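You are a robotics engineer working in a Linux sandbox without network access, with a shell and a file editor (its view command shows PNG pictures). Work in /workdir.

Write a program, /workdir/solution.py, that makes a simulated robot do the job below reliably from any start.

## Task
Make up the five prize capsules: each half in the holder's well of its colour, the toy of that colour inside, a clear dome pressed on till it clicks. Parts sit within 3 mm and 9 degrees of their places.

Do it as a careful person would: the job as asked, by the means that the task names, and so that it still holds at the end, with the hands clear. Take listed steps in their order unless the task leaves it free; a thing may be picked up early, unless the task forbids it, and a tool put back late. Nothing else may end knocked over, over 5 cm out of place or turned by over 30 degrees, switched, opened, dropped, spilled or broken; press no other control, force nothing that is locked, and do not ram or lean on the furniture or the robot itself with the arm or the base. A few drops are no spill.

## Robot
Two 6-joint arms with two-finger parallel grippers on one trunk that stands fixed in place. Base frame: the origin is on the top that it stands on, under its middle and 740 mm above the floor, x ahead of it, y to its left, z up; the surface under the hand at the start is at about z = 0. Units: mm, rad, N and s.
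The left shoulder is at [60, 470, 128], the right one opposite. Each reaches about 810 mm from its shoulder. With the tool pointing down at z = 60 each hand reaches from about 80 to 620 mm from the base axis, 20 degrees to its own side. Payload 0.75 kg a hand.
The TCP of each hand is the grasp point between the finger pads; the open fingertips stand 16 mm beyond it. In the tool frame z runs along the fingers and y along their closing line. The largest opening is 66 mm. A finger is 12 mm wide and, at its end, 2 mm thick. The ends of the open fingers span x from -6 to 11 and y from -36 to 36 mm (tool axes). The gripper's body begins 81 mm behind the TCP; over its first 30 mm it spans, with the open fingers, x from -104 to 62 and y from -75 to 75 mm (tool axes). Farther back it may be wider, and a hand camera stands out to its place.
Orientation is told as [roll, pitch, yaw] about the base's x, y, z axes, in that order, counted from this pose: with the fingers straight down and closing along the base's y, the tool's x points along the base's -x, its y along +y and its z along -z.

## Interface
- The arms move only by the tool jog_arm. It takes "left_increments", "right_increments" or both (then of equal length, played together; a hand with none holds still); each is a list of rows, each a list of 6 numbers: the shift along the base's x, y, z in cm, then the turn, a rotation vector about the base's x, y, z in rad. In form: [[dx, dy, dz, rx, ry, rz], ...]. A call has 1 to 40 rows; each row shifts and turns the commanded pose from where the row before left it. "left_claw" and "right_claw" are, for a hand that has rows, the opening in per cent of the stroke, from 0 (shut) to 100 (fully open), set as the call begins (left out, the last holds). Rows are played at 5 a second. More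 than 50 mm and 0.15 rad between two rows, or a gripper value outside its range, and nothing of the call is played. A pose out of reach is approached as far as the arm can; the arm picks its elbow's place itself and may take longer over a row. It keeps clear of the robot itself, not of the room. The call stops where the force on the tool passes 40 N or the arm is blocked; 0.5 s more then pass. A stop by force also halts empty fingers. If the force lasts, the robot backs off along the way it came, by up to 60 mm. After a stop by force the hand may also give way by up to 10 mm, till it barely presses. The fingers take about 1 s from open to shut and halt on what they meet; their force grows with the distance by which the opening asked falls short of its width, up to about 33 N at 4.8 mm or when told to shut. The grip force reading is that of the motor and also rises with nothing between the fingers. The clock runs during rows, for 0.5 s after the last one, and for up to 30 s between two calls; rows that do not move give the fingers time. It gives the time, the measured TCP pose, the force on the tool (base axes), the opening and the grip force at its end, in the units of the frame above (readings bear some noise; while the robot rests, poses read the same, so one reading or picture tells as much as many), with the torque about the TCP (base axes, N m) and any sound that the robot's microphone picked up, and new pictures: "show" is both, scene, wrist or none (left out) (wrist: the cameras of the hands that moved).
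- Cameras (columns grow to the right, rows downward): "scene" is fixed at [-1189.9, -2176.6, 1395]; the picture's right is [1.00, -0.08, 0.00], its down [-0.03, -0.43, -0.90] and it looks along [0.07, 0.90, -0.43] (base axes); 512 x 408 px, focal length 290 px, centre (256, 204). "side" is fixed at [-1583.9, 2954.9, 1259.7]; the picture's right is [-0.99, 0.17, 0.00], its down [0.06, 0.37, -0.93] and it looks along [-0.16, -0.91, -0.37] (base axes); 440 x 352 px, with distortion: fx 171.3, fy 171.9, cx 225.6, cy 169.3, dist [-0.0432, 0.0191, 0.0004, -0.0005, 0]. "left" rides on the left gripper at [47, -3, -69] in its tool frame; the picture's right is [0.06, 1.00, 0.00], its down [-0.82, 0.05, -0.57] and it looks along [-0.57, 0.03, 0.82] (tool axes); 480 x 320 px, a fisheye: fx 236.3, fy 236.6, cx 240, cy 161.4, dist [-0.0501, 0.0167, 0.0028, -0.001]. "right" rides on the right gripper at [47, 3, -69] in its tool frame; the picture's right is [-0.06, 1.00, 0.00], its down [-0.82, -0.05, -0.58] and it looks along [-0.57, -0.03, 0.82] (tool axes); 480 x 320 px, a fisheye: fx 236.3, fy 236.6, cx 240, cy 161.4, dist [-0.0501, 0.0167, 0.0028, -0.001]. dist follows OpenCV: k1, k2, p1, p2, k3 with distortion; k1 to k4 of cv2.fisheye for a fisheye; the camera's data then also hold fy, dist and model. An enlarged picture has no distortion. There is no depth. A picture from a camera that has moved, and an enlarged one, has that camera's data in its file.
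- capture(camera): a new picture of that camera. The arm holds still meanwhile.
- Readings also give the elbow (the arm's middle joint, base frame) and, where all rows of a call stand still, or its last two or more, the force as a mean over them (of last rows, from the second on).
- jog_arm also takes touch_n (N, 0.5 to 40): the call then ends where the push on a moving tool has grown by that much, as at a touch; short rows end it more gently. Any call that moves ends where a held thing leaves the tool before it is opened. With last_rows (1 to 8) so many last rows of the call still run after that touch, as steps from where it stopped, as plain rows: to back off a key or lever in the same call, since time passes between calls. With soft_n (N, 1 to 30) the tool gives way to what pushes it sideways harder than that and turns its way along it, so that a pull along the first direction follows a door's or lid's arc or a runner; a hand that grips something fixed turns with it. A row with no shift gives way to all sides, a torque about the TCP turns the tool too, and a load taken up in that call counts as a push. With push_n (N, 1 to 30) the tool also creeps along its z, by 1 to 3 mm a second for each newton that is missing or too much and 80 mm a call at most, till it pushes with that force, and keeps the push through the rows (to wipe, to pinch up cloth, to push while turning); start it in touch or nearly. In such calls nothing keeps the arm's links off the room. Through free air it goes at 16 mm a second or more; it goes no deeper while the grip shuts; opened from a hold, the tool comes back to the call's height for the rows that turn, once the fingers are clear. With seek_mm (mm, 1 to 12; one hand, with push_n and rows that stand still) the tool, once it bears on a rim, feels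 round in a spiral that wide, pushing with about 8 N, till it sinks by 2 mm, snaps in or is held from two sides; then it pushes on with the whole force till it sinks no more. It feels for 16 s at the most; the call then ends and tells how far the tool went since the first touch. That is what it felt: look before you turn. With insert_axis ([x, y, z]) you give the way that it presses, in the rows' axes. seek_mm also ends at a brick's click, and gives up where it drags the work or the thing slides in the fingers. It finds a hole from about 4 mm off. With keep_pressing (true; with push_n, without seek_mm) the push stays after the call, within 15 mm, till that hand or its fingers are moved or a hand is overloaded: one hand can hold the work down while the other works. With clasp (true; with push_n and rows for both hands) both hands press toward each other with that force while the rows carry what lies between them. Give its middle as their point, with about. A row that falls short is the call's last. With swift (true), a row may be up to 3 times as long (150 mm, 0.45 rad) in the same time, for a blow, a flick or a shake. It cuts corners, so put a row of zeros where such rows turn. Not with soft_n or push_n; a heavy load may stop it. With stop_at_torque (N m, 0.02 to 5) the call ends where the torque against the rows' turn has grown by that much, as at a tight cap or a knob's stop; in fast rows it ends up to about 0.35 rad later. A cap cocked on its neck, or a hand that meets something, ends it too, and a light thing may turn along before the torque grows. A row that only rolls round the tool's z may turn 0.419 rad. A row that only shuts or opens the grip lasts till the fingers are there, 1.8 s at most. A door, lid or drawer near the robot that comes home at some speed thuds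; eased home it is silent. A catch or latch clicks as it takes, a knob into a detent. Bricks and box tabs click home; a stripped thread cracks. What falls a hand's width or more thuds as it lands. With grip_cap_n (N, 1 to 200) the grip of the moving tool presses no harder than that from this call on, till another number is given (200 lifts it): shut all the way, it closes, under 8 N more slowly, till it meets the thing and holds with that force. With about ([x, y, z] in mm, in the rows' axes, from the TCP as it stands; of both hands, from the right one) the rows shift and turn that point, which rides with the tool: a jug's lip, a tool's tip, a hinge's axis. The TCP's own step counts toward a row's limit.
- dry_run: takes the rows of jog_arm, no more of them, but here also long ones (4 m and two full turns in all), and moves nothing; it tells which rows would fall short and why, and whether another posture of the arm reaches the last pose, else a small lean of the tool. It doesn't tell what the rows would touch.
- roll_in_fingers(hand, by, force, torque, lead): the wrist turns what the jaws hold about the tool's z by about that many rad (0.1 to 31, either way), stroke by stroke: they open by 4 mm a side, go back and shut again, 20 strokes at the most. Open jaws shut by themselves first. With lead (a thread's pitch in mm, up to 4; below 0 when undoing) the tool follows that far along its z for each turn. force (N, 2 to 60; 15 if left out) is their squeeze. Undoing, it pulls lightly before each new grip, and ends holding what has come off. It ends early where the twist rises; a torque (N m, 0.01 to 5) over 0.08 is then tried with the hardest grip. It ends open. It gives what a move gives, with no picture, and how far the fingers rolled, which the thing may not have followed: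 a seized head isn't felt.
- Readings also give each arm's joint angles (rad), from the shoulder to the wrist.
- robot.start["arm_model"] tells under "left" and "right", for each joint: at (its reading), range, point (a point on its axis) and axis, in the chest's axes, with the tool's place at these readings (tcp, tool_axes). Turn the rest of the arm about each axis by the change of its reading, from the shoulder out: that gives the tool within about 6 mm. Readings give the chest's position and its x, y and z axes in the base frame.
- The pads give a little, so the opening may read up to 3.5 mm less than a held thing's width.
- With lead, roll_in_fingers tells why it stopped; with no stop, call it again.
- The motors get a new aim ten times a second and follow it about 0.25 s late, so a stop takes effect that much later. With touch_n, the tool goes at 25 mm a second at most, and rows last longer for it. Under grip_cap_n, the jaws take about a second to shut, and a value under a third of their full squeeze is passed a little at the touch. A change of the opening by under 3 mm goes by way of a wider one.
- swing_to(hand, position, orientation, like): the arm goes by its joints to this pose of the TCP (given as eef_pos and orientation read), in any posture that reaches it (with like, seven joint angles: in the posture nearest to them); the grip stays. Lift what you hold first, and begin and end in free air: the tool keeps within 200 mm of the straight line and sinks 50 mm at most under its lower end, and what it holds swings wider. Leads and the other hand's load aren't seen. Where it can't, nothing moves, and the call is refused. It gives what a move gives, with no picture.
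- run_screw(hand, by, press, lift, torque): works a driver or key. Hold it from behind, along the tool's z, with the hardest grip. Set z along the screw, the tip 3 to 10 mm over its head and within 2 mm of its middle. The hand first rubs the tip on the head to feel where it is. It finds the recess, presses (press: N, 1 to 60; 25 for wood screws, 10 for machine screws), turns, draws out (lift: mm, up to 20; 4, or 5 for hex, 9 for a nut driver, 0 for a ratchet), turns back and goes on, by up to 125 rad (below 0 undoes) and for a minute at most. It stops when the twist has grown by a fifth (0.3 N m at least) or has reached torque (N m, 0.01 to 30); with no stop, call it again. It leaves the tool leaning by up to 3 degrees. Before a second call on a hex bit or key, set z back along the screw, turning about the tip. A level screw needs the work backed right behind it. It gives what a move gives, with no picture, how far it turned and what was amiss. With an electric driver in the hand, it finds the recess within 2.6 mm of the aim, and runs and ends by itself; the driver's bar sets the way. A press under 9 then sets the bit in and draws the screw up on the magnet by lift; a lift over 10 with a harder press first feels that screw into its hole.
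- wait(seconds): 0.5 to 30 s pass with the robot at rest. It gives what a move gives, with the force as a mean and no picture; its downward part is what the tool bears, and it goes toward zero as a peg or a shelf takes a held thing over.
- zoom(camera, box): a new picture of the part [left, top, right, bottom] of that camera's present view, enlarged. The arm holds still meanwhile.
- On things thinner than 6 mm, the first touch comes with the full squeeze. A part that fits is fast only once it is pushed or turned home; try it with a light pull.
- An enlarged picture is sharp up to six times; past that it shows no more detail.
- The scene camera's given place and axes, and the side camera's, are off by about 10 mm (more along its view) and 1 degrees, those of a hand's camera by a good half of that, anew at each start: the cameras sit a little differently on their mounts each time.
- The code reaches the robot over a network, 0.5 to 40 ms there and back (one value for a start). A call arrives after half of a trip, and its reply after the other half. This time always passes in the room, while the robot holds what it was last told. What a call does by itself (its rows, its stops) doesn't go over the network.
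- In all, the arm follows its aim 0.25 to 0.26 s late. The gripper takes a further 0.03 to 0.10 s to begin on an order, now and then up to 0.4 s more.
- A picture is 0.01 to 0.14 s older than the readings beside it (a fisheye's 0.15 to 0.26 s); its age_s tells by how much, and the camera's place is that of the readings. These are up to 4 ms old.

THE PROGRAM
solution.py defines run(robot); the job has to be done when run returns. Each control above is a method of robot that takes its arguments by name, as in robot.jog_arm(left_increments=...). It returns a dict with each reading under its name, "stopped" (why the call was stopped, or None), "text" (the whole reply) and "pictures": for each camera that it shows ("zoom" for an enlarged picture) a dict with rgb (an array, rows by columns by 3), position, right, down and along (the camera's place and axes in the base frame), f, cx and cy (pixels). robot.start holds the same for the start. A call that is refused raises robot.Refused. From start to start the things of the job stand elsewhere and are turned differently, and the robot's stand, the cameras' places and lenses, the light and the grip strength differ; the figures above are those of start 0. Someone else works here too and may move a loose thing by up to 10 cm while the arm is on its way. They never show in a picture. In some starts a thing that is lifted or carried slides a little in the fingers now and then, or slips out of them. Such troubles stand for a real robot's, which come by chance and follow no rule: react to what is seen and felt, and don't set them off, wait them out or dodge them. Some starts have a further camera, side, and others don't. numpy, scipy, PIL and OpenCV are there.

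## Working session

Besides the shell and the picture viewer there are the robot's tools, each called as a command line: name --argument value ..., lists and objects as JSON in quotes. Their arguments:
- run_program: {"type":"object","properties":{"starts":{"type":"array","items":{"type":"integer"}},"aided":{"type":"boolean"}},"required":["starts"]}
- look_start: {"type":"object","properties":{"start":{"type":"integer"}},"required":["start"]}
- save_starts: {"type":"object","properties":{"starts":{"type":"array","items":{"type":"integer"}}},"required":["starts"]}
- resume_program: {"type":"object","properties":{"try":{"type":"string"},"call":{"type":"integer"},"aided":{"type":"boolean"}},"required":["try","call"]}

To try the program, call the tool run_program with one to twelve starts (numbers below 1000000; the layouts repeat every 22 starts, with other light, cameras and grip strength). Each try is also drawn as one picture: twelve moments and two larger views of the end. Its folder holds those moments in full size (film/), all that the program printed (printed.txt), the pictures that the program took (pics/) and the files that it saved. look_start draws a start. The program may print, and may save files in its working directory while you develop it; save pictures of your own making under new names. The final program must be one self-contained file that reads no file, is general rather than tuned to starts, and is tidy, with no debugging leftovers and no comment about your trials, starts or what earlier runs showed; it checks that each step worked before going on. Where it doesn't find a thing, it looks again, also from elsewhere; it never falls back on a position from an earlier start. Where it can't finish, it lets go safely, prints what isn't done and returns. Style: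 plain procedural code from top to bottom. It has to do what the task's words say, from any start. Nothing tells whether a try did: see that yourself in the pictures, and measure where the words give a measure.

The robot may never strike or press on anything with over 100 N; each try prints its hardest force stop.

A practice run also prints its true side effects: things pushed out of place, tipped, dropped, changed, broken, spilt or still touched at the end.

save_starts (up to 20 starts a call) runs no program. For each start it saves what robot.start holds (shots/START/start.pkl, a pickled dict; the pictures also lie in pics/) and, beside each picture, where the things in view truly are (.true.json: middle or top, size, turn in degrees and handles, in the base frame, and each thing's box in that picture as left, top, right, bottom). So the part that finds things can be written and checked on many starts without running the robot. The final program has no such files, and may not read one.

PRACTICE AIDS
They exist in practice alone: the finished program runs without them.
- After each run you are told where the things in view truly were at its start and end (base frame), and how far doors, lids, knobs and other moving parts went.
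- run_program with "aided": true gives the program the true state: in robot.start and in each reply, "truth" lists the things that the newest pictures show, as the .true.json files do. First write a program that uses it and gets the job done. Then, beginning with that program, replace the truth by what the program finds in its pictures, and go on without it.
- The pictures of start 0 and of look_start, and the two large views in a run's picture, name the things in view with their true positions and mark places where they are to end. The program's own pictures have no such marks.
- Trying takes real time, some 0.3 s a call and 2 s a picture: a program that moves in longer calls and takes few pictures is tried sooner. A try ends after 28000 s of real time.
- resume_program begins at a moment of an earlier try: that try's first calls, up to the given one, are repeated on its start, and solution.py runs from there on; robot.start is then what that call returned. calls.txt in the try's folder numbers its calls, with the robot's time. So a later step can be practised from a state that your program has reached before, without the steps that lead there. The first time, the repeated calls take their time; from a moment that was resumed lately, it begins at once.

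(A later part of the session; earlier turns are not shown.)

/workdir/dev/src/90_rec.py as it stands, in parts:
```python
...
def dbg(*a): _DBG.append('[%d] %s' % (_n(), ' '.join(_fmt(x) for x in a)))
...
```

run_program --starts '[7,9,10,11,14,15,16,17,18,19,20,21]' --aided true

```text
start 7: the program ran to its end; ended at 1144 s after 856 calls; force stops 0; side effects: none; picture: runs/017_start7/film.png
truly, at the start (base frame, mm): capsule holder middle [363.0, -47.0, 14.0], turned 1.0 degrees; capsule half middle [114.0, -157.0, 16.0], turned -60.0 degrees; toy car middle [282.0, 351.0, 9.0], turned 157.0 degrees; capsule half middle [270.0, -257.0, 16.0], turned 101.0 degrees; toy duck middle [379.0, 157.0, 11.0], turned -32.0 degrees; capsule half middle [401.0, 433.0, 16.0], turned 52.0 degrees; toy frog middle [426.0, -349.0, 9.0], turned -118.0 degrees; capsule half middle [485.0, 99.0, 16.0], turned 136.0 degrees; toy die middle [312.0, 74.0, 10.0], turned 65.0 degrees; toy pig middle [394.0, -187.0, 10.0], turned 91.0 degrees; capsule dome middle [238.0, 73.0, 13.0], turned -123.0 degrees; capsule dome middle [135.0, -39.0, 13.0], turned 21.0 degrees; capsule dome middle [101.0, -293.0, 13.0], turned -102.0 degrees; capsule dome middle [273.0, 229.0, 13.0], turned -100.0 degrees; capsule dome middle [376.0, 96.0, 13.0], turned -96.0 degrees; leaflet middle [655.0, -5.0, 133.0], turned -88.0 degrees
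truly, at the end (base frame, mm): capsule holder middle [363.0, -47.0, 14.0], turned 1.0 degrees; capsule half middle [232.0, -48.0, 28.0], turned -71.0 degrees; toy car middle [232.0, -49.0, 25.0], turned 110.0 degrees; capsule half middle [296.0, -47.0, 28.0], turned 61.0 degrees; toy duck middle [299.0, -50.0, 27.0], turned -118.0 degrees; capsule half middle [362.0, -47.0, 28.0], turned 27.0 degrees; toy frog middle [363.0, -48.0, 25.0], turned -32.0 degrees; capsule half middle [428.0, -47.0, 28.0], turned 61.0 degrees; toy die middle [426.0, -48.0, 26.0], turned 33.0 degrees; capsule half middle [495.0, -46.0, 28.0], turned -150.0 degrees; toy pig middle [496.0, -43.0, 23.0], turned 58.0 degrees; capsule dome middle [232.0, -48.0, 51.0], turned -106.0 degrees; capsule dome middle [428.0, -47.0, 51.0], turned -22.0 degrees; capsule dome middle [495.0, -46.0, 51.0], turned -136.0 degrees; capsule dome middle [362.0, -47.0, 51.0], turned 173.0 degrees; capsule dome middle [296.0, -47.0, 51.0], turned -134.0 degrees

start 9: the program ran to its end; ended at 800 s after 584 calls; force stops 0; side effects: none; picture: runs/017_start9/film.png
truly, at the start (base frame, mm): capsule holder middle [280.0, -67.0, 14.0], turned -90.0 degrees; capsule half middle [108.0, -80.0, 16.0], turned -33.0 degrees; toy car middle [340.0, -333.0, 9.0], turned -87.0 degrees; capsule half middle [452.0, -413.0, 16.0], turned 20.0 degrees; toy duck middle [301.0, -280.0, 11.0], turned 108.0 degrees; capsule half middle [409.0, 203.0, 16.0], turned 119.0 degrees; toy frog middle [394.0, -88.0, 9.0], turned 172.0 degrees; capsule half middle [382.0, -4.0, 16.0], turned 30.0 degrees; toy die middle [271.0, 181.0, 10.0], turned 18.0 degrees; capsule half middle [135.0, 63.0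, 16.0], turned -133.0 degrees; capsule dome middle [464.0, -148.0, 13.0], turned -107.0 degrees; capsule dome middle [605.0, -256.0, 13.0], turned -161.0 degrees; capsule dome middle [440.0, -223.0, 13.0], turned -85.0 degrees; capsule dome middle [368.0, 342.0, 13.0], turned -110.0 degrees; capsule dome middle [492.0, 212.0, 13.0], turned -176.0 degrees; leaflet middle [645.0, 37.0, 133.0], turned -90.0 degrees
truly, at the end (base frame, mm): capsule holder middle [280.0, -67.0, 14.0], turned -90.0 degrees; capsule half middle [278.0, 65.0, 28.0], turned -2.0 degrees; toy car middle [278.0, 65.0, 25.0], turned -65.0 degrees; capsule half middle [280.0, 0.0, 28.0], turned 80.0 degrees; toy duck middle [279.0, -1.0, 27.0], turned 67.0 degrees; capsule half middle [279.0, -67.0, 28.0], turned 90.0 degrees; toy frog middle [279.0, -66.0, 25.0], turned 143.0 degrees; capsule half middle [280.0, -132.0, 28.0], turned 32.0 degrees; toy die middle [280.0, -131.0, 26.0], turned -123.0 degrees; capsule half middle [281.0, -199.0, 28.0], turned 162.0 degrees; toy pig middle [282.0, -197.0, 26.0], turned -136.0 degrees; capsule dome middle [280.0, 0.0, 51.0], turned -80.0 degrees; capsule dome middle [280.0, -132.0, 51.0], turned -126.0 degrees; capsule dome middle [279.0, -67.0, 51.0], turned -57.0 degrees; capsule dome middle [281.0, -199.0, 51.0], turned 58.0 degrees; capsule dome middle [278.0, 65.0, 51.0], turned -173.0 degrees

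start 10: the program ran to its end; ended at 770 s after 605 calls; force stops 0; side effects: none; picture: runs/017_start10/film.png
truly, at the start (base frame, mm): capsule holder middle [133.0, -15.0, 14.0], turned 94.0 degrees; capsule half middle [355.0, -348.0, 16.0], turned 83.0 degrees; toy car middle [76.0, 248.0, 9.0], turned -126.0 degrees; capsule half middle [74.0, -281.0, 16.0], turned -96.0 degrees; toy duck middle [375.0, -285.0, 11.0], turned -137.0 degrees; capsule half middle [385.0, 259.0, 16.0], turned -17.0 degrees; toy frog middle [261.0, -104.0, 9.0], turned 172.0 degrees; capsule half middle [254.0, 216.0, 16.0], turned 41.0 degrees; toy die middle [249.0, 360.0, 10.0], turned 93.0 degrees; capsule half middle [436.0, 181.0, 16.0], turned -81.0 degrees; toy pig middle [349.0, 194.0, 10.0], turned 170.0 degrees; capsule dome middle [288.0, -18.0, 13.0], turned -108.0 degrees; capsule dome middle [483.0, -57.0, 13.0], turned -75.0 degrees; capsule dome middle [383.0, -83.0, 13.0], turned -167.0 degrees; capsule dome middle [338.0, 370.0, 13.0], turned -14.0 degrees; capsule dome middle [362.0, 91.0, 13.0], turned 146.0 degrees
truly, at the end (base frame, mm): capsule holder middle [133.0, -15.0, 14.0], turned 94.0 degrees; capsule half middle [141.0, -148.0, 28.0], turned 134.0 degrees; toy car middle [141.0, -148.0, 25.0], turned -106.0 degrees; capsule half middle [138.0, -81.0, 28.0], turned -103.0 degrees; toy duck middle [137.0, -81.0, 27.0], turned -104.0 degrees; capsule half middle [132.0, -15.0, 28.0], turned -64.0 degrees; toy frog middle [132.0, -13.0, 25.0], turned 162.0 degrees; capsule half middle [128.0, 51.0, 28.0], turned 12.0 degrees; toy die middle [128.0, 50.0, 26.0], turned 9.0 degrees; capsule half middle [124.0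, 116.0, 28.0], turned -118.0 degrees; toy pig middle [125.0, 112.0, 26.0], turned 96.0 degrees; capsule dome middle [132.0, -15.0, 51.0], turned -124.0 degrees; capsule dome middle [138.0, -81.0, 51.0], turned -41.0 degrees; capsule dome middle [141.0, -148.0, 51.0], turned -142.0 degrees; capsule dome middle [124.0, 116.0, 51.0], turned -106.0 degrees; capsule dome middle [128.0, 51.0, 51.0], turned 117.0 degrees

start 11: the program ran to its end; ended at 841 s after 610 calls; force stops 0; side effects: none; picture: runs/017_start11/film.png
truly, at the start (base frame, mm): capsule holder middle [163.0, 64.0, 14.0], turned -77.0 degrees; capsule half middle [166.0, -203.0, 16.0], turned -166.0 degrees; toy car middle [363.0, 28.0, 9.0], turned -110.0 degrees; capsule half middle [400.0, -129.0, 16.0], turned 28.0 degrees; toy duck middle [348.0, -30.0, 11.0], turned 19.0 degrees; capsule half middle [326.0, 314.0, 16.0], turned -115.0 degrees; toy frog middle [448.0, 25.0, 9.0], turned -78.0 degrees; capsule half middle [289.0, 410.0, 16.0], turned -170.0 degrees; toy die middle [520.0, -38.0, 10.0], turned 147.0 degrees; capsule half middle [186.0, 296.0, 16.0], turned -48.0 degrees; toy pig middle [427.0, -193.0, 10.0], turned -154.0 degrees; capsule dome middle [522.0, 31.0, 13.0], turned 62.0 degrees; capsule dome middle [582.0, -277.0, 13.0], turned 69.0 degrees; capsule dome middle [482.0, -274.0, 13.0], turned 90.0 degrees; capsule dome middle [448.0, 357.0, 13.0], turned -45.0 degrees; capsule dome middle [491.0, 191.0, 13.0], turned -93.0 degrees
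truly, at the end (base frame, mm): capsule holder middle [163.0, 64.0, 14.0], turned -77.0 degrees; toy car middle [132.0, 193.0, 25.0], turned -90.0 degrees; capsule half middle [149.0, 128.0, 28.0], turned 65.0 degrees; toy duck middle [148.0, 127.0, 27.0], turned 115.0 degrees; capsule half middle [163.0, 64.0, 28.0], turned -159.0 degrees; toy frog middle [165.0, 62.0, 23.0], turned -108.0 degrees; capsule half middle [178.0, -2.0, 28.0], turned 132.0 degrees; toy die middle [179.0, -3.0, 26.0], turned 19.0 degrees; capsule half middle [193.0, -64.0, 28.0], turned -72.0 degrees; toy pig middle [197.0, -65.0, 26.0], turned -111.0 degrees; capsule dome middle [193.0, -64.0, 51.0], turned 129.0 degrees; capsule dome middle [178.0, -2.0, 51.0], turned 140.0 degrees; capsule dome middle [132.0, 193.0, 51.0], turned -107.0 degrees; capsule dome middle [149.0, 128.0, 51.0], turned -136.0 degrees

start 14: the program ran to its end; ended at 1081 s after 870 calls; force stops 0; side effects: none; picture: runs/017_start14/film.png
truly, at the start (base frame, mm): capsule holder middle [278.0, 74.0, 14.0], turned -93.0 degrees; capsule half middle [475.0, -48.0, 16.0], turned -57.0 degrees; toy car middle [375.0, 69.0, 9.0], turned 7.0 degrees; capsule half middle [375.0, -333.0, 16.0], turned 1.0 degrees; toy duck middle [506.0, 70.0, 11.0], turned -14.0 degrees; capsule half middle [139.0, 355.0, 16.0], turned 49.0 degrees; toy frog middle [391.0, -99.0, 9.0], turned -88.0 degrees; capsule half middle [103.0, 183.0, 16.0], turned 81.0 degrees; toy die middle [380.0, -45.0, 10.0], turned 47.0 degrees; capsule half middle [344.0, 381.0, 16.0], turned 107.0 degrees; toy pig middle [166.0, 111.0, 10.0], turned -165.0 degrees; capsule dome middle [505.0, -207.0, 13.0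], turned -16.0 degrees; capsule dome middle [175.0, -105.0, 13.0], turned 10.0 degrees; capsule dome middle [429.0, 422.0, 13.0], turned -177.0 degrees; capsule dome middle [394.0, 300.0, 13.0], turned 69.0 degrees; leaflet middle [669.0, 70.0, 133.0], turned -90.0 degrees
truly, at the end (base frame, mm): capsule holder middle [277.0, 74.0, 14.0], turned -93.0 degrees; capsule half middle [283.0, 207.0, 28.0], turned 6.0 degrees; toy car middle [283.0, 206.0, 25.0], turned -51.0 degrees; capsule half middle [280.0, 142.0, 28.0], turned 88.0 degrees; toy duck middle [281.0, 140.0, 27.0], turned -117.0 degrees; capsule half middle [139.0, 355.0, 16.0], turned 49.0 degrees; toy frog middle [391.0, -99.0, 9.0], turned -88.0 degrees; capsule half middle [274.0, 8.0, 28.0], turned 97.0 degrees; toy die middle [274.0, 10.0, 26.0], turned 66.0 degrees; capsule half middle [270.0, -58.0, 28.0], turned 55.0 degrees; toy pig middle [269.0, -58.0, 26.0], turned -72.0 degrees; capsule dome middle [270.0, -58.0, 51.0], turned 16.0 degrees; capsule dome middle [175.0, -105.0, 13.0], turned 10.0 degrees; capsule dome middle [274.0, 8.0, 51.0], turned 129.0 degrees; capsule dome middle [283.0, 207.0, 51.0], turned 141.0 degrees; capsule dome middle [280.0, 142.0, 51.0], turned -28.0 degrees
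Not done: the green capsule lacks its half, toy, dome (it could not be taken and seated).

start 15: the program ran to its end; ended at 1168 s after 801 calls; force stops 3, the hardest at 44 N; side effects: none; picture: runs/017_start15/film.png
truly, at the start (base frame, mm): capsule holder middle [275.0, 34.0, 14.0], turned -81.0 degrees; capsule half middle [162.0, -288.0, 16.0], turned -86.0 degrees; toy car middle [439.0, 160.0, 9.0], turned -127.0 degrees; capsule half middle [306.0, -236.0, 16.0], turned -5.0 degrees; toy duck middle [155.0, -59.0, 11.0], turned 32.0 degrees; capsule half middle [312.0, 508.0, 16.0], turned -134.0 degrees; toy frog middle [415.0, -223.0, 9.0], turned -31.0 degrees; capsule half middle [392.0, -29.0, 16.0], turned 168.0 degrees; toy die middle [141.0, 63.0, 10.0], turned -68.0 degrees; capsule half middle [530.0, 384.0, 16.0], turned 149.0 degrees; capsule dome middle [472.0, -45.0, 13.0], turned -127.0 degrees; capsule dome middle [357.0, -338.0, 13.0], turned -98.0 degrees; capsule dome middle [437.0, -145.0, 13.0], turned -154.0 degrees; capsule dome middle [379.0, 361.0, 13.0], turned -46.0 degrees; capsule dome middle [442.0, 74.0, 13.0], turned 114.0 degrees; leaflet middle [636.0, 26.0, 133.0], turned -90.0 degrees
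truly, at the end (base frame, mm): capsule holder middle [275.0, 34.0, 14.0], turned -81.0 degrees; toy car middle [254.0, 165.0, 25.0], turned -57.0 degrees; capsule half middle [265.0, 100.0, 28.0], turned 27.0 degrees; toy duck middle [264.0, 100.0, 27.0], turned -56.0 degrees; capsule half middle [275.0, 33.0, 28.0], turned 156.0 degrees; toy frog middle [275.0, 35.0, 25.0], turned -20.0 degrees; capsule half middle [165.0, 86.0, 16.0], turned -157.0 degrees; toy die middle [166.0, 88.0, 14.0], turned 12.0 degrees; capsule half middle [295.0, -97.0, 28.0], turned 99.0 degrees; toy pig middle [293.0, -99.0, 26.0], turned 51.0 degrees; capsule dome middle [275.0, 33.0, 51.0], turned -95.0 degrees; capsule dome middle [295.0, -97.0, 51.0], turned -65.0 degrees; capsule dome middle [437.0, -145.0, 13.0], turned -154.0 degrees; capsule dome middle [254.0, 165.0, 51.0], turned -86.0 degrees; capsule dome middle [265.0, 100.0, 51.0], turned 76.0 degrees
Not done: the blue capsule lacks its half, toy, dome (it was not found).

start 16: the program ran to its end; ended at 769 s after 595 calls; force stops 0; side effects: none; picture: runs/017_start16/film.png
truly, at the start (base frame, mm): capsule holder middle [318.0, 77.0, 14.0], turned 86.0 degrees; capsule half middle [187.0, -126.0, 16.0], turned -110.0 degrees; toy car middle [545.0, -154.0, 9.0], turned 99.0 degrees; capsule half middle [531.0, -218.0, 16.0], turned -160.0 degrees; toy duck middle [427.0, 290.0, 11.0], turned 140.0 degrees; capsule half middle [444.0, 165.0, 16.0], turned -83.0 degrees; toy frog middle [542.0, 232.0, 9.0], turned -133.0 degrees; capsule half middle [161.0, 292.0, 16.0], turned 96.0 degrees; toy die middle [431.0, 77.0, 10.0], turned -97.0 degrees; capsule half middle [495.0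, 352.0, 16.0], turned 0.0 degrees; toy pig middle [164.0, 104.0, 10.0], turned -104.0 degrees; capsule dome middle [220.0, -274.0, 13.0], turned 16.0 degrees; capsule dome middle [349.0, -191.0, 13.0], turned 50.0 degrees; capsule dome middle [434.0, -78.0, 13.0], turned -85.0 degrees; capsule dome middle [371.0, 490.0, 13.0], turned 148.0 degrees; capsule dome middle [289.0, 319.0, 13.0], turned 70.0 degrees
truly, at the end (base frame, mm): capsule holder middle [318.0, 77.0, 14.0], turned 86.0 degrees; capsule half middle [309.0, -56.0, 28.0], turned -121.0 degrees; toy car middle [309.0, -56.0, 25.0], turned -120.0 degrees; capsule half middle [313.0, 10.0, 28.0], turned -123.0 degrees; toy duck middle [313.0, 10.0, 27.0], turned 123.0 degrees; capsule half middle [318.0, 77.0, 28.0], turned -101.0 degrees; toy frog middle [318.0, 77.0, 25.0], turned -152.0 degrees; capsule half middle [323.0, 143.0, 28.0], turned 135.0 degrees; toy die middle [322.0, 142.0, 26.0], turned -142.0 degrees; capsule half middle [325.0, 209.0, 28.0], turned -32.0 degrees; toy pig middle [326.0, 209.0, 26.0], turned 139.0 degrees; capsule dome middle [309.0, -56.0, 51.0], turned 24.0 degrees; capsule dome middle [313.0, 10.0, 51.0], turned 57.0 degrees; capsule dome middle [318.0, 77.0, 51.0], turned -31.0 degrees; capsule dome middle [325.0, 209.0, 51.0], turned 99.0 degrees; capsule dome middle [323.0, 143.0, 51.0], turned 52.0 degrees

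start 17: the program ran to its end; ended at 759 s after 584 calls; force stops 0; side effects: none; picture: runs/017_start17/film.png
truly, at the start (base frame, mm): capsule holder middle [239.0, 44.0, 14.0], turned 90.0 degrees; capsule half middle [112.0, -307.0, 16.0], turned -6.0 degrees; toy car middle [360.0, -196.0, 9.0], turned 52.0 degrees; capsule half middle [239.0, -277.0, 16.0], turned 178.0 degrees; capsule half middle [393.0, 132.0, 16.0], turned 175.0 degrees; toy frog middle [533.0, 70.0, 9.0], turned 34.0 degrees; capsule half middle [344.0, 387.0, 16.0], turned -86.0 degrees; toy die middle [322.0, -246.0, 10.0], turned 66.0 degrees; capsule half middle [295.0, 305.0, 16.0], turned 31.0 degrees; toy pig middle [414.0, -15.0, 10.0], turned -177.0 degrees; capsule dome middle [352.0, 32.0, 13.0], turned 36.0 degrees; capsule dome middle [397.0, -107.0, 13.0], turned -124.0 degrees; capsule dome middle [500.0, -266.0, 13.0], turned -151.0 degrees; capsule dome middle [514.0, 184.0, 13.0], turned 176.0 degrees; capsule dome middle [525.0, -62.0, 13.0], turned 163.0 degrees; leaflet middle [681.0, -78.0, 133.0], turned -89.0 degrees
truly, at the end (base frame, mm): capsule holder middle [239.0, 44.0, 14.0], turned 90.0 degrees; capsule half middle [240.0, -88.0, 28.0], turned -15.0 degrees; toy car middle [240.0, -89.0, 25.0], turned 62.0 degrees; capsule half middle [239.0, -23.0, 28.0], turned -157.0 degrees; toy duck middle [239.0, -23.0, 27.0], turned 118.0 degrees; capsule half middle [238.0, 43.0, 28.0], turned 149.0 degrees; toy frog middle [238.0, 44.0, 25.0], turned 22.0 degrees; capsule half middle [239.0, 110.0, 28.0], turned -135.0 degrees; toy die middle [238.0, 111.0, 26.0], turned 25.0 degrees; capsule half middle [239.0, 175.0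, 28.0], turned 8.0 degrees; toy pig middle [241.0, 175.0, 26.0], turned -66.0 degrees; capsule dome middle [239.0, 110.0, 51.0], turned 29.0 degrees; capsule dome middle [239.0, -23.0, 51.0], turned -58.0 degrees; capsule dome middle [240.0, -88.0, 51.0], turned -111.0 degrees; capsule dome middle [239.0, 175.0, 51.0], turned 149.0 degrees; capsule dome middle [238.0, 43.0, 51.0], turned -168.0 degrees

start 18: the program ran to its end; ended at 906 s after 682 calls; force stops 0; side effects: none; picture: runs/017_start18/film.png
truly, at the start (base frame, mm): capsule holder middle [357.0, 37.0, 14.0], turned -89.0 degrees; toy car middle [449.0, 183.0, 9.0], turned -145.0 degrees; capsule half middle [138.0, -196.0, 16.0], turned 1.0 degrees; toy duck middle [269.0, -219.0, 11.0], turned 154.0 degrees; capsule half middle [184.0, 114.0, 16.0], turned 56.0 degrees; toy frog middle [250.0, -163.0, 9.0], turned -164.0 degrees; capsule half middle [228.0, 299.0, 16.0], turned 136.0 degrees; toy die middle [488.0, 21.0, 10.0], turned 111.0 degrees; capsule half middle [374.0, 308.0, 16.0], turned -3.0 degrees; toy pig middle [161.0, 4.0, 10.0], turned 170.0 degrees; capsule dome middle [391.0, -430.0, 13.0], turned -160.0 degrees; capsule dome middle [490.0, -44.0, 13.0], turned 8.0 degrees; capsule dome middle [444.0, -267.0, 13.0], turned -161.0 degrees; capsule dome middle [265.0, 419.0, 13.0], turned -81.0 degrees; capsule dome middle [468.0, 99.0, 13.0], turned 43.0 degrees; leaflet middle [687.0, 83.0, 133.0], turned -89.0 degrees
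truly, at the end (base frame, mm): capsule holder middle [357.0, 37.0, 14.0], turned -89.0 degrees; capsule half middle [353.0, 170.0, 28.0], turned -166.0 degrees; toy car middle [353.0, 170.0, 25.0], turned 133.0 degrees; capsule half middle [354.0, 104.0, 28.0], turned 9.0 degrees; toy duck middle [354.0, 105.0, 27.0], turned -52.0 degrees; capsule half middle [356.0, 37.0, 28.0], turned 69.0 degrees; toy frog middle [356.0, 38.0, 25.0], turned -144.0 degrees; capsule half middle [358.0, -29.0, 28.0], turned 121.0 degrees; toy die middle [357.0, -28.0, 26.0], turned 55.0 degrees; capsule half middle [359.0, -96.0, 28.0], turned -58.0 degrees; toy pig middle [363.0, -96.0, 26.0], turned -118.0 degrees; capsule dome middle [359.0, -96.0, 51.0], turned -116.0 degrees; capsule dome middle [356.0, 37.0, 51.0], turned 23.0 degrees; capsule dome middle [358.0, -29.0, 51.0], turned -100.0 degrees; capsule dome middle [353.0, 170.0, 51.0], turned -111.0 degrees; capsule dome middle [354.0, 104.0, 51.0], turned 34.0 degrees

start 19: the program ran to its end; ended at 781 s after 589 calls; force stops 0; side effects: none; picture: runs/017_start19/film.png
truly, at the start (base frame, mm): capsule holder middle [315.0, 20.0, 14.0], turned -90.0 degrees; capsule half middle [144.0, -49.0, 16.0], turned -75.0 degrees; toy car middle [447.0, 306.0, 9.0], turned 70.0 degrees; capsule half middle [230.0, -228.0, 16.0], turned -47.0 degrees; toy duck middle [399.0, 34.0, 11.0], turned 166.0 degrees; capsule half middle [533.0, 395.0, 16.0], turned 49.0 degrees; toy frog middle [462.0, 153.0, 9.0], turned -39.0 degrees; capsule half middle [424.0, 235.0, 16.0], turned 90.0 degrees; toy die middle [447.0, -51.0, 10.0], turned -2.0 degrees; capsule half middle [263.0, 253.0,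 16.0], turned 67.0 degrees; toy pig middle [325.0, -242.0, 10.0], turned 130.0 degrees; capsule dome middle [584.0, -256.0, 13.0], turned 154.0 degrees; capsule dome middle [530.0, -37.0, 13.0], turned -72.0 degrees; capsule dome middle [529.0, -145.0, 13.0], turned 106.0 degrees; capsule dome middle [127.0, 99.0, 13.0], turned 126.0 degrees; capsule dome middle [540.0, 192.0, 13.0], turned -22.0 degrees
truly, at the end (base frame, mm): capsule holder middle [315.0, 20.0, 14.0], turned -90.0 degrees; capsule half middle [315.0, 152.0, 28.0], turned -47.0 degrees; toy car middle [315.0, 152.0, 25.0], turned 127.0 degrees; capsule half middle [314.0, 87.0, 28.0], turned -32.0 degrees; toy duck middle [312.0, 88.0, 27.0], turned 120.0 degrees; capsule half middle [315.0, 21.0, 28.0], turned -1.0 degrees; toy frog middle [314.0, 21.0, 25.0], turned -149.0 degrees; capsule half middle [314.0, -46.0, 28.0], turned 60.0 degrees; toy die middle [313.0, -47.0, 26.0], turned -29.0 degrees; capsule half middle [315.0, -112.0, 28.0], turned -22.0 degrees; toy pig middle [313.0, -113.0, 26.0], turned 56.0 degrees; capsule dome middle [315.0, -112.0, 51.0], turned -162.0 degrees; capsule dome middle [315.0, 21.0, 51.0], turned 16.0 degrees; capsule dome middle [314.0, -46.0, 51.0], turned 130.0 degrees; capsule dome middle [314.0, 87.0, 51.0], turned 151.0 degrees; capsule dome middle [315.0, 152.0, 51.0], turned -32.0 degrees

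start 20: the program ran to its end; ended at 890 s after 663 calls; force stops 0; side effects: none; picture: runs/017_start20/film.png
truly, at the start (base frame, mm): capsule holder middle [295.0, 110.0, 14.0], turned -90.0 degrees; capsule half middle [294.0, -280.0, 16.0], turned 86.0 degrees; toy car middle [479.0, 96.0, 9.0], turned -50.0 degrees; capsule half middle [400.0, -197.0, 16.0], turned -58.0 degrees; toy duck middle [312.0, -138.0, 11.0], turned 129.0 degrees; capsule half middle [415.0, 261.0, 16.0], turned -19.0 degrees; toy frog middle [246.0, -136.0, 9.0], turned -48.0 degrees; capsule half middle [410.0, 120.0, 16.0], turned 67.0 degrees; toy die middle [501.0, 156.0, 10.0], turned 156.0 degrees; capsule half middle [160.0, 218.0, 16.0], turned 21.0 degrees; toy pig middle [402.0, -113.0, 10.0], turned -123.0 degrees; capsule dome middle [378.0, -334.0, 13.0], turned -25.0 degrees; capsule dome middle [116.0, -290.0, 13.0], turned 49.0 degrees; capsule dome middle [486.0, -98.0, 13.0], turned -85.0 degrees; capsule dome middle [191.0, 306.0, 13.0], turned 92.0 degrees; capsule dome middle [357.0, 491.0, 13.0], turned -31.0 degrees
truly, at the end (base frame, mm): capsule holder middle [295.0, 110.0, 14.0], turned -90.0 degrees; capsule half middle [294.0, 242.0, 28.0], turned 153.0 degrees; toy car middle [293.0, 241.0, 25.0], turned -45.0 degrees; capsule half middle [294.0, 176.0, 28.0], turned -5.0 degrees; toy duck middle [294.0, 179.0, 27.0], turned 134.0 degrees; capsule half middle [295.0, 110.0, 28.0], turned -45.0 degrees; toy frog middle [294.0, 109.0, 25.0], turned 35.0 degrees; capsule half middle [295.0, 43.0, 28.0], turned 90.0 degrees; toy die middle [297.0, 43.0, 26.0], turned -152.0 degrees; capsule half middle [295.0, -23.0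, 28.0], turned 1.0 degrees; toy pig middle [294.0, -20.0, 23.0], turned 177.0 degrees; capsule dome middle [295.0, -23.0, 51.0], turned 3.0 degrees; capsule dome middle [295.0, 43.0, 51.0], turned 40.0 degrees; capsule dome middle [294.0, 176.0, 51.0], turned 93.0 degrees; capsule dome middle [294.0, 242.0, 51.0], turned -79.0 degrees

start 21: the program ran to its end; ended at 1072 s after 825 calls; force stops 0; side effects: none; picture: runs/017_start21/film.png
truly, at the start (base frame, mm): capsule holder middle [297.0, -22.0, 14.0], turned -93.0 degrees; capsule half middle [307.0, -245.0, 16.0], turned -84.0 degrees; toy car middle [483.0, -60.0, 9.0], turned -180.0 degrees; capsule half middle [426.0, -137.0, 16.0], turned 40.0 degrees; toy duck middle [205.0, -29.0, 11.0], turned 20.0 degrees; capsule half middle [416.0, 50.0, 16.0], turned 131.0 degrees; toy frog middle [191.0, -133.0, 9.0], turned -92.0 degrees; capsule half middle [434.0, 412.0, 16.0], turned -165.0 degrees; toy die middle [575.0, -23.0, 10.0], turned 106.0 degrees; capsule half middle [290.0, 300.0, 16.0], turned -133.0 degrees; toy pig middle [557.0, -122.0, 10.0], turned -25.0 degrees; capsule dome middle [238.0, -241.0, 13.0], turned -174.0 degrees; capsule dome middle [439.0, -378.0, 13.0], turned -141.0 degrees; capsule dome middle [334.0, -346.0, 13.0], turned -127.0 degrees; capsule dome middle [490.0, 206.0, 13.0], turned 179.0 degrees; capsule dome middle [485.0, 289.0, 13.0], turned 19.0 degrees
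truly, at the end (base frame, mm): capsule holder middle [297.0, -22.0, 14.0], turned -93.0 degrees; capsule half middle [303.0, 111.0, 28.0], turned -21.0 degrees; toy car middle [303.0, 110.0, 25.0], turned -57.0 degrees; capsule half middle [300.0, 43.0, 28.0], turned 62.0 degrees; toy duck middle [301.0, 43.0, 27.0], turned -57.0 degrees; capsule half middle [296.0, -23.0, 28.0], turned 86.0 degrees; toy frog middle [296.0, -24.0, 25.0], turned -24.0 degrees; capsule half middle [293.0, -87.0, 28.0], turned 137.0 degrees; capsule half middle [290.0, -155.0, 28.0], turned 147.0 degrees; toy pig middle [291.0, -154.0, 26.0], turned 60.0 degrees; capsule dome middle [296.0, -23.0, 51.0], turned -165.0 degrees; capsule dome middle [290.0, -155.0, 51.0], turned -99.0 degrees; capsule dome middle [334.0, -346.0, 13.0], turned -127.0 degrees; capsule dome middle [300.0, 43.0, 51.0], turned 150.0 degrees; capsule dome middle [303.0, 111.0, 51.0], turned -14.0 degrees
Not done: the blue capsule lacks its toy, dome (it could not be taken and seated).
```

```bash
cd /workdir/dev; cat > sm <<'E'
#!/bin/bash
# summary of anything unusual in runs
for r in "$@"; do echo "== $(basename $r)"; awk '/=========/{k=$4" "$5; sub(/^\[/,"",$1)} /TROUBLE|SHORT|close_on -> False|visit_part -> False|line_up -> False|find_holder|press_with|review_well ->|measure_held -> False|see_seat -> None|Traceback/{l=$0; sub(/^\[[0-9]+\] */,"",l); sub(/fit_part TROUBLE/,"T:",l); sub(/ P\[.*/,"",l); gsub(/ -> /,">",l); if(k!=p){printf "%s  %s:",(p?"\n":""),k; p=k}; printf " %s%s",$1,substr(l,1,34)} /!.*(passed|blocked|left the)/{printf " %s!%s",$1,substr($0,index($0,"):")+2,25)} END{if(p)print ""}' $r/dbg.txt | cut -c1-${W:-420}; done
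E
chmod +x sm; ./sm ../runs/017_*
```

```text
== 017_start10
  half red: [66]visit_part>False
  toy red: [244]see_seat>None
  dome red: [392]line_up>False [414]see_seat>None
  dome yellow: [441]see_seat>None [444]see_seat>None [444]find_holder_again
  dome green: [476]line_up>False
  dome pink: [560]see_seat>None [563]line_up>False [586]see_seat>None
== 017_start11
  toy red: [238]SHORT
  toy green: [293]put_down TROUBLE it slipped out of [293]T: it slipped out of the fingers [294]! the held thing left the  [303]review_well>(half)
  dome yellow: [454]line_up>False
  dome green: [498]close_on>False 65.80
== 017_start14
  half green: [184]close_on>False 65.50 [197]close_on>False 65.50 [210]close_on>False 65.50 [214]SHORT [215]SHORT [217]SHORT [218]SHORT [219]SHORT [220]SHORT [221]SHORT [223]close_on>False 65.50 [236]close_on>False 65.50 [249]close_on>False 65.50 [249]T: it could not be taken and seate [253]find_holder_again [257]review_well>() [317]SHORT [320]SHORT [321]SHORT [323]SHORT [324]SHORT [325]SHORT [326]SHORT [327]SHORT [3
  toy yellow: [634]T: it slipped out of the fingers [643]review_well>(half)
== 017_start15
  half green: [146]SHORT
  toy blue: [348]T: it does not sit in its place [352]find_holder_again [356]review_well>()
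  half blue: [395]T: it was not found [400]find_holder_again [404]review_well>() [443]T: it was not found [448]find_holder_again [452]review_well>() [491]T: it was not found [496]find_holder_again [500]review_well>() [539]T: it was not found [544]find_holder_again [548]review_well>()
  toy pink: [577]visit_part>False [583]SHORT [584]! the force on the tool pa [585]close_on>False 30.00 [591]SHORT [592]! the force on the tool pa [593]close_on>False 30.50 [599]! the force on the tool pa [601]close_on>False 30.80 [617]see_seat>None
  dome green: [718]SHORT [755]press_with_fingertips
  dome pink: [780]see_seat>None [783]see_seat>None [783]find_holder_again
== 017_start16
  half blue: [149]visit_part>False
  toy red: [239]line_up>False
  toy pink: [397]line_up>False
== 017_start17
== 017_start18
  half pink: [221]SHORT
  dome yellow: [550]see_seat>None
  dome blue: [609]line_up>False
== 017_start19
 [64]SHORT  half pink: [175]SHORT
  toy red: [234]line_up>False [255]line_up>False
  dome blue: [539]see_seat>None [542]see_seat>None [542]find_holder_again
== 017_start20
 [64]SHORT  toy red: [262]see_seat>None [265]see_seat>None [265]find_holder_again
  toy yellow: [326]see_seat>None
  toy pink: [444]line_up>False [468]see_seat>None [471]see_seat>None [471]find_holder_again
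  dome pink: [633]SHORT
== 017_start21
  toy red: [295]visit_part>False
  toy blue: [397]close_on>False 35.80 [406]close_on>False 38.10 [417]close_on>False 38.40 [427]close_on>False 40.30 [436]close_on>False 41.20 [447]close_on>False 40.90 [447]T: it could not be taken and seate [454]review_well>(half) [516]close_on>False 41.70 [525]close_on>False 41.20 [536]close_on>False 40.60 [545]close_on>False 40.30 [555]close_on>False 40.00 [565]close_on>False 40.00 [565]T: it could not be taken an
== 017_start7
  toy yellow: [284]close_on>False 36.00 [298]line_up>False [328]see_seat>None
  toy pink: [439]line_up>False [463]measure_held>False [468]measure_held>False [481]measure_held>False [484]measure_held>False
  dome red: [505]visit_part>False [510]visit_part>False [515]visit_part>False [522]visit_part>False
  dome yellow: [560]visit_part>False
  dome green: [617]line_up>False
  dome blue: [655]visit_part>False [660]visit_part>False [675]line_up>False [695]line_up>False
  dome pink: [735]visit_part>False [740]visit_part>False [745]visit_part>False [747]SHORT [750]visit_part>False [755]visit_part>False [760]visit_part>False [760]T: it could not be taken and seate [764]review_well>(half toy) [767]visit_part>False [769]SHORT [772]visit_part>False [776]SHORT [778]visit_part>False [785]visit_part>False [789]visit_part>False [797]visit_part>False [797]T: it could not be taken and seate [8
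== 017_start9
  toy red: [238]line_up>False
```

```bash
cd /workdir/dev && ./dl 017_start14 172 224 260 | grep -v fit_round | head -32; echo; ./dl 017_start21 386 407 200;  echo; ./dl 017_start15 325 350 200; ./dl 017_start15 570 602 250
```

```text
[174] measure_part -> True [139.,356.6,-1.] ((half [139.,355.,16.] 49.00 0))
[174] visit_part -> True
[174] plan_grip -> [139.,356.6,-1.] left lean 0.00 roll 0.00 twist 0.00 True 1.22
[182] settle -> [0.9,0.6,-12.] spare 418
[184] close_on -> False 65.50
[184] plan_grip -> [139.,356.6,-1.] left lean 0.00 roll 0.00 twist 0.00 True 4.22
[187] measure_part -> True [139.,356.6,-1.4] ((half [139.,355.,16.] 49.00 0))
[187] visit_part -> True
[187] plan_grip -> [139.,356.6,-1.4] left lean 0.00 roll 0.00 twist 0.00 True 4.22
[195] settle -> [1.4,-1.3,-12.8] spare 419
[197] close_on -> False 65.50
[197] plan_grip -> [139.,356.6,-1.4] left lean 0.00 roll 0.00 twist -0.60 True 4.70
[200] measure_part -> True [138.6,356.2,-1.4] ((half [139.,355.,16.] 49.00 0))
[200] visit_part -> True
[200] plan_grip -> [138.6,356.2,-1.4] left lean 0.00 roll 0.00 twist -0.60 True 4.57
[208] settle -> [0.6,-1.3,-11.1] spare 419
[210] close_on -> False 65.50
[210] plan_grip -> [138.6,356.2,-1.4] left lean 0.00 roll 0.00 twist 0.60 True 4.57
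[213] measure_part -> True [139.2,356.4,-1.] ((half [139.,355.,16.] 49.00 0))
[213] visit_part -> True
[213] plan_grip -> [139.2,356.4,-1.] left lean 0.00 roll 0.00 twist 0.60 True 4.35
[214]    SHORT P[141.5,355.5,63.]tilt0.0 [-0.7,1.2,23.8] nts allow a turn about the tool's z of: [1.396, 0.0]
[215]    SHORT P[141.5,355.5,54.]tilt0.0 [-0.8,1.2,32.7] nts allow a turn about the tool's z of: [1.396, 0.0]
[217]    SHORT P[141.5,355.5,33.5]tilt0.0 [-0.8,1.3,53.1] nts allow a turn about the tool's z of: [1.396, 0.0]
[218]    SHORT P[141.5,355.5,33.5]tilt0.0 [-0.9,1.4,53.] nts allow a turn about the tool's z of: [1.396, 0.0]
[219]    SHORT P[141.5,355.5,33.5]tilt0.0 [-0.8,1.8,53.2] nts allow a turn about the tool's z of: [1.396, 0.0]
[220]    SHORT P[141.5,355.5,33.5]tilt0.0 [-0.8,2.,53.2] nts allow a turn about the tool's z of: [1.396, 0.0]
[221]    SHORT P[141.5,355.5,33.5]tilt0.0 [-0.9,1.9,53.1] nts allow a turn about the tool's z of: [1.396, 0.0]
[221] settle -> [0.9,-1.9,-54.1] spare 418
[223] close_on -> False 65.50
[223] plan_grip -> [139.2,356.4,-1.] left lean 0.00 roll 0.00 twist 0.00 True 7.03

[386] fit_round -> 0.54 P[296.4,-22.2,10.2]tilt0.5 d [0.1,-0.4,-0.8]
[386] seen_in_well -> (half toy) [296.3,-21.8,11.] ((half [296.,-22.,28.] 85.00 0) (frog [296.,-23.,25.] -25.00 0))
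[386] fit_part -> DONE
[386] fit_part ========= toy blue t=534
[386] plan_grip -> [571.7,-27.5,0.] right lean 0.56 roll 0.00 twist 0.00 False 13.84
[389] measure_part -> True [574.7,-26.1,0.] (( die [575.,-23.,10.] 106.00 0))
[389] visit_part -> True
[389] plan_grip -> [574.7,-26.1,0.] right lean 0.55 roll 0.13 twist -0.36 False 17.73
[394] settle -> [-0.9,-0.6,-1.6] spare 23
[396] measure_part -> False [574.2,-25.8,0.] (( die [575.,-23.,10.] 106.00 0))
[397] close_on -> False 35.80
[397] plan_grip -> [574.2,-25.8,0.] right lean 0.55 roll 0.13 twist -0.36 False 20.70
[400] measure_part -> True [574.6,-26.3,0.] (( die [575.,-23.,10.] 106.00 0))
[400] visit_part -> True
[400] plan_grip -> [574.6,-26.3,0.] right lean 0.56 roll 0.00 twist -0.24 False 20.45
[403] settle -> [0.6,-0.1,-1.8] spare 16
[405] measure_part -> False [574.1,-25.9,0.] (( die [575.,-23.,10.] 106.00 0))
[406] close_on -> False 38.10
[406] plan_grip -> [574.1,-25.9,0.] right lean 0.56 roll 0.00 twist -0.24 False 23.41

[329] settle -> [-0.2,0.2,0.3] spare 39
[331] measure_part -> True [138.2,68.7,0.] (( die [141.,63.,10.] -68.00 0))
[332] close_on -> True 18.10 P[2.2,0.,28.4]tilt0.4
[333] held_outline -> [-10.,14.8]
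[337] held_outline -> [-9.9,14.8]
[337] measure_held -> True P[2.2,0.,28.4]tilt0.4
[338] fit_round -> 0.52 P[284.2,-26.1,11.]tilt0.0 d [-0.8,0.4,-1.]
[338] see_seat -> [-0.8,0.4,-1.]
[339] line_up -> True
[342] settle -> [-0.5,-0.,-1.5] spare 75
[342] lower_to -> [0.5,0.1,1.5]
[343]    ! stopped in row 13 (right hand): the force on the tool changed by as much as was asked; the commanded pose now lies on the row's li | heard None
[343] press_down -> 7.00 P[283.,-30.3,23.8]tilt0.3 [284.2,-26.1,23.9]
[348] fit_round -> 0.26 P[283.9,-26.4,9.8]tilt4.6 d [-0.2,-0.2,-1.2]
[348] seen_in_well -> () [284.2,-26.1,11.] ((half [286.,-29.,89.] 142.00 0) ( die [286.,-30.,87.] -117.00 0))
[348] fit_part TROUBLE it does not sit in its place
[348] review_well
[350] fit_round -> 0.52 P[284.7,-27.5,14.2]tilt4.6 d [-0.2,-1.,2.2]
[350] seen_in_well -> () [285.,-26.5,12.] ()
[570] plan_grip -> [130.,0.,0.] right lean 0.00 roll 0.00 twist 0.00 True 0.00
[575] measure_part -> False [126.6,-3.5,0.] ((half [136.,13.,43.] 157.00 2) ( die [137.,16.,40.] -102.00 2) ( pig [131.,-4.,10.] 10.00 0))
[575] look_round [130.,0.,0.]
[577] visit_part -> False
[577] plan_grip -> [129.7,0.7,0.] right lean 0.00 roll 0.00 twist -0.60 True 0.60
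[580] measure_part -> True [127.3,0.5,0.] ((half [147.,5.,56.] 122.00 3) ( die [149.,6.,54.] -136.00 3) ( pig [131.,-4.,10.] 10.00 0))
[580] visit_part -> True
[580] plan_grip -> [127.3,0.5,0.] right lean 0.00 roll 0.00 twist -1.88 True 0.94
[583]    SHORT P[129.9,-1.7,46.]tilt0.0 [1.,6.2,19.5]  turn about the tool's z of: [1.222, -4.887]
[584]    ! stopped in row 4 (right hand): the force on the tool passed its limit at 44 N (the readings are from after the stop); the commande | heard None
[585] close_on -> False 30.00
[585] plan_grip -> [127.6,-0.6,0.] right lean 0.00 roll 0.00 twist -1.88 True 3.94
[588] measure_part -> True [128.9,5.3,0.] ((half [148.,14.,58.] 122.00 10) ( die [150.,16.,56.] -137.00 10) ( pig [132.,1.,10.] 8.00 0))
[588] visit_part -> True
[588] plan_grip -> [128.9,5.3,0.] right lean 0.00 roll 0.00 twist -1.51 True 3.75
[591]    SHORT P[131.6,5.1,46.]tilt0.0 [0.5,5.9,19.8] -4.538]
[592]    ! stopped in row 4 (right hand): the force on the tool passed its limit at 40 N (the readings are from after the stop); the commande | heard None
[593] close_on -> False 30.50
[593] plan_grip -> [129.1,5.3,0.] right lean 0.07 roll 0.00 twist 1.64 True 4.44
[596] measure_part -> True [131.3,11.2,0.] ((half [149.,19.,57.] 122.00 11) ( die [151.,21.,55.] -137.00 11) ( pig [134.,7.,10.] 7.00 0))
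[596] visit_part -> True
[596] plan_grip -> [131.3,11.2,0.] right lean 0.07 roll 0.00 twist 1.46 True 4.36
[599]    ! stopped in row 4 (right hand): the force on the tool passed its limit at 41 N (the readings are from after the stop); the commande | heard None
[600]    ! stopped in row 4 (right hand): the force on the tool changed by as much as was asked; the commanded pose now lies on the row's lin | heard None
[601] close_on -> False 30.80
[601] plan_grip -> [131.6,10.7,0.] right lean 0.00 roll 0.00 twist -1.68 True 6.84
```

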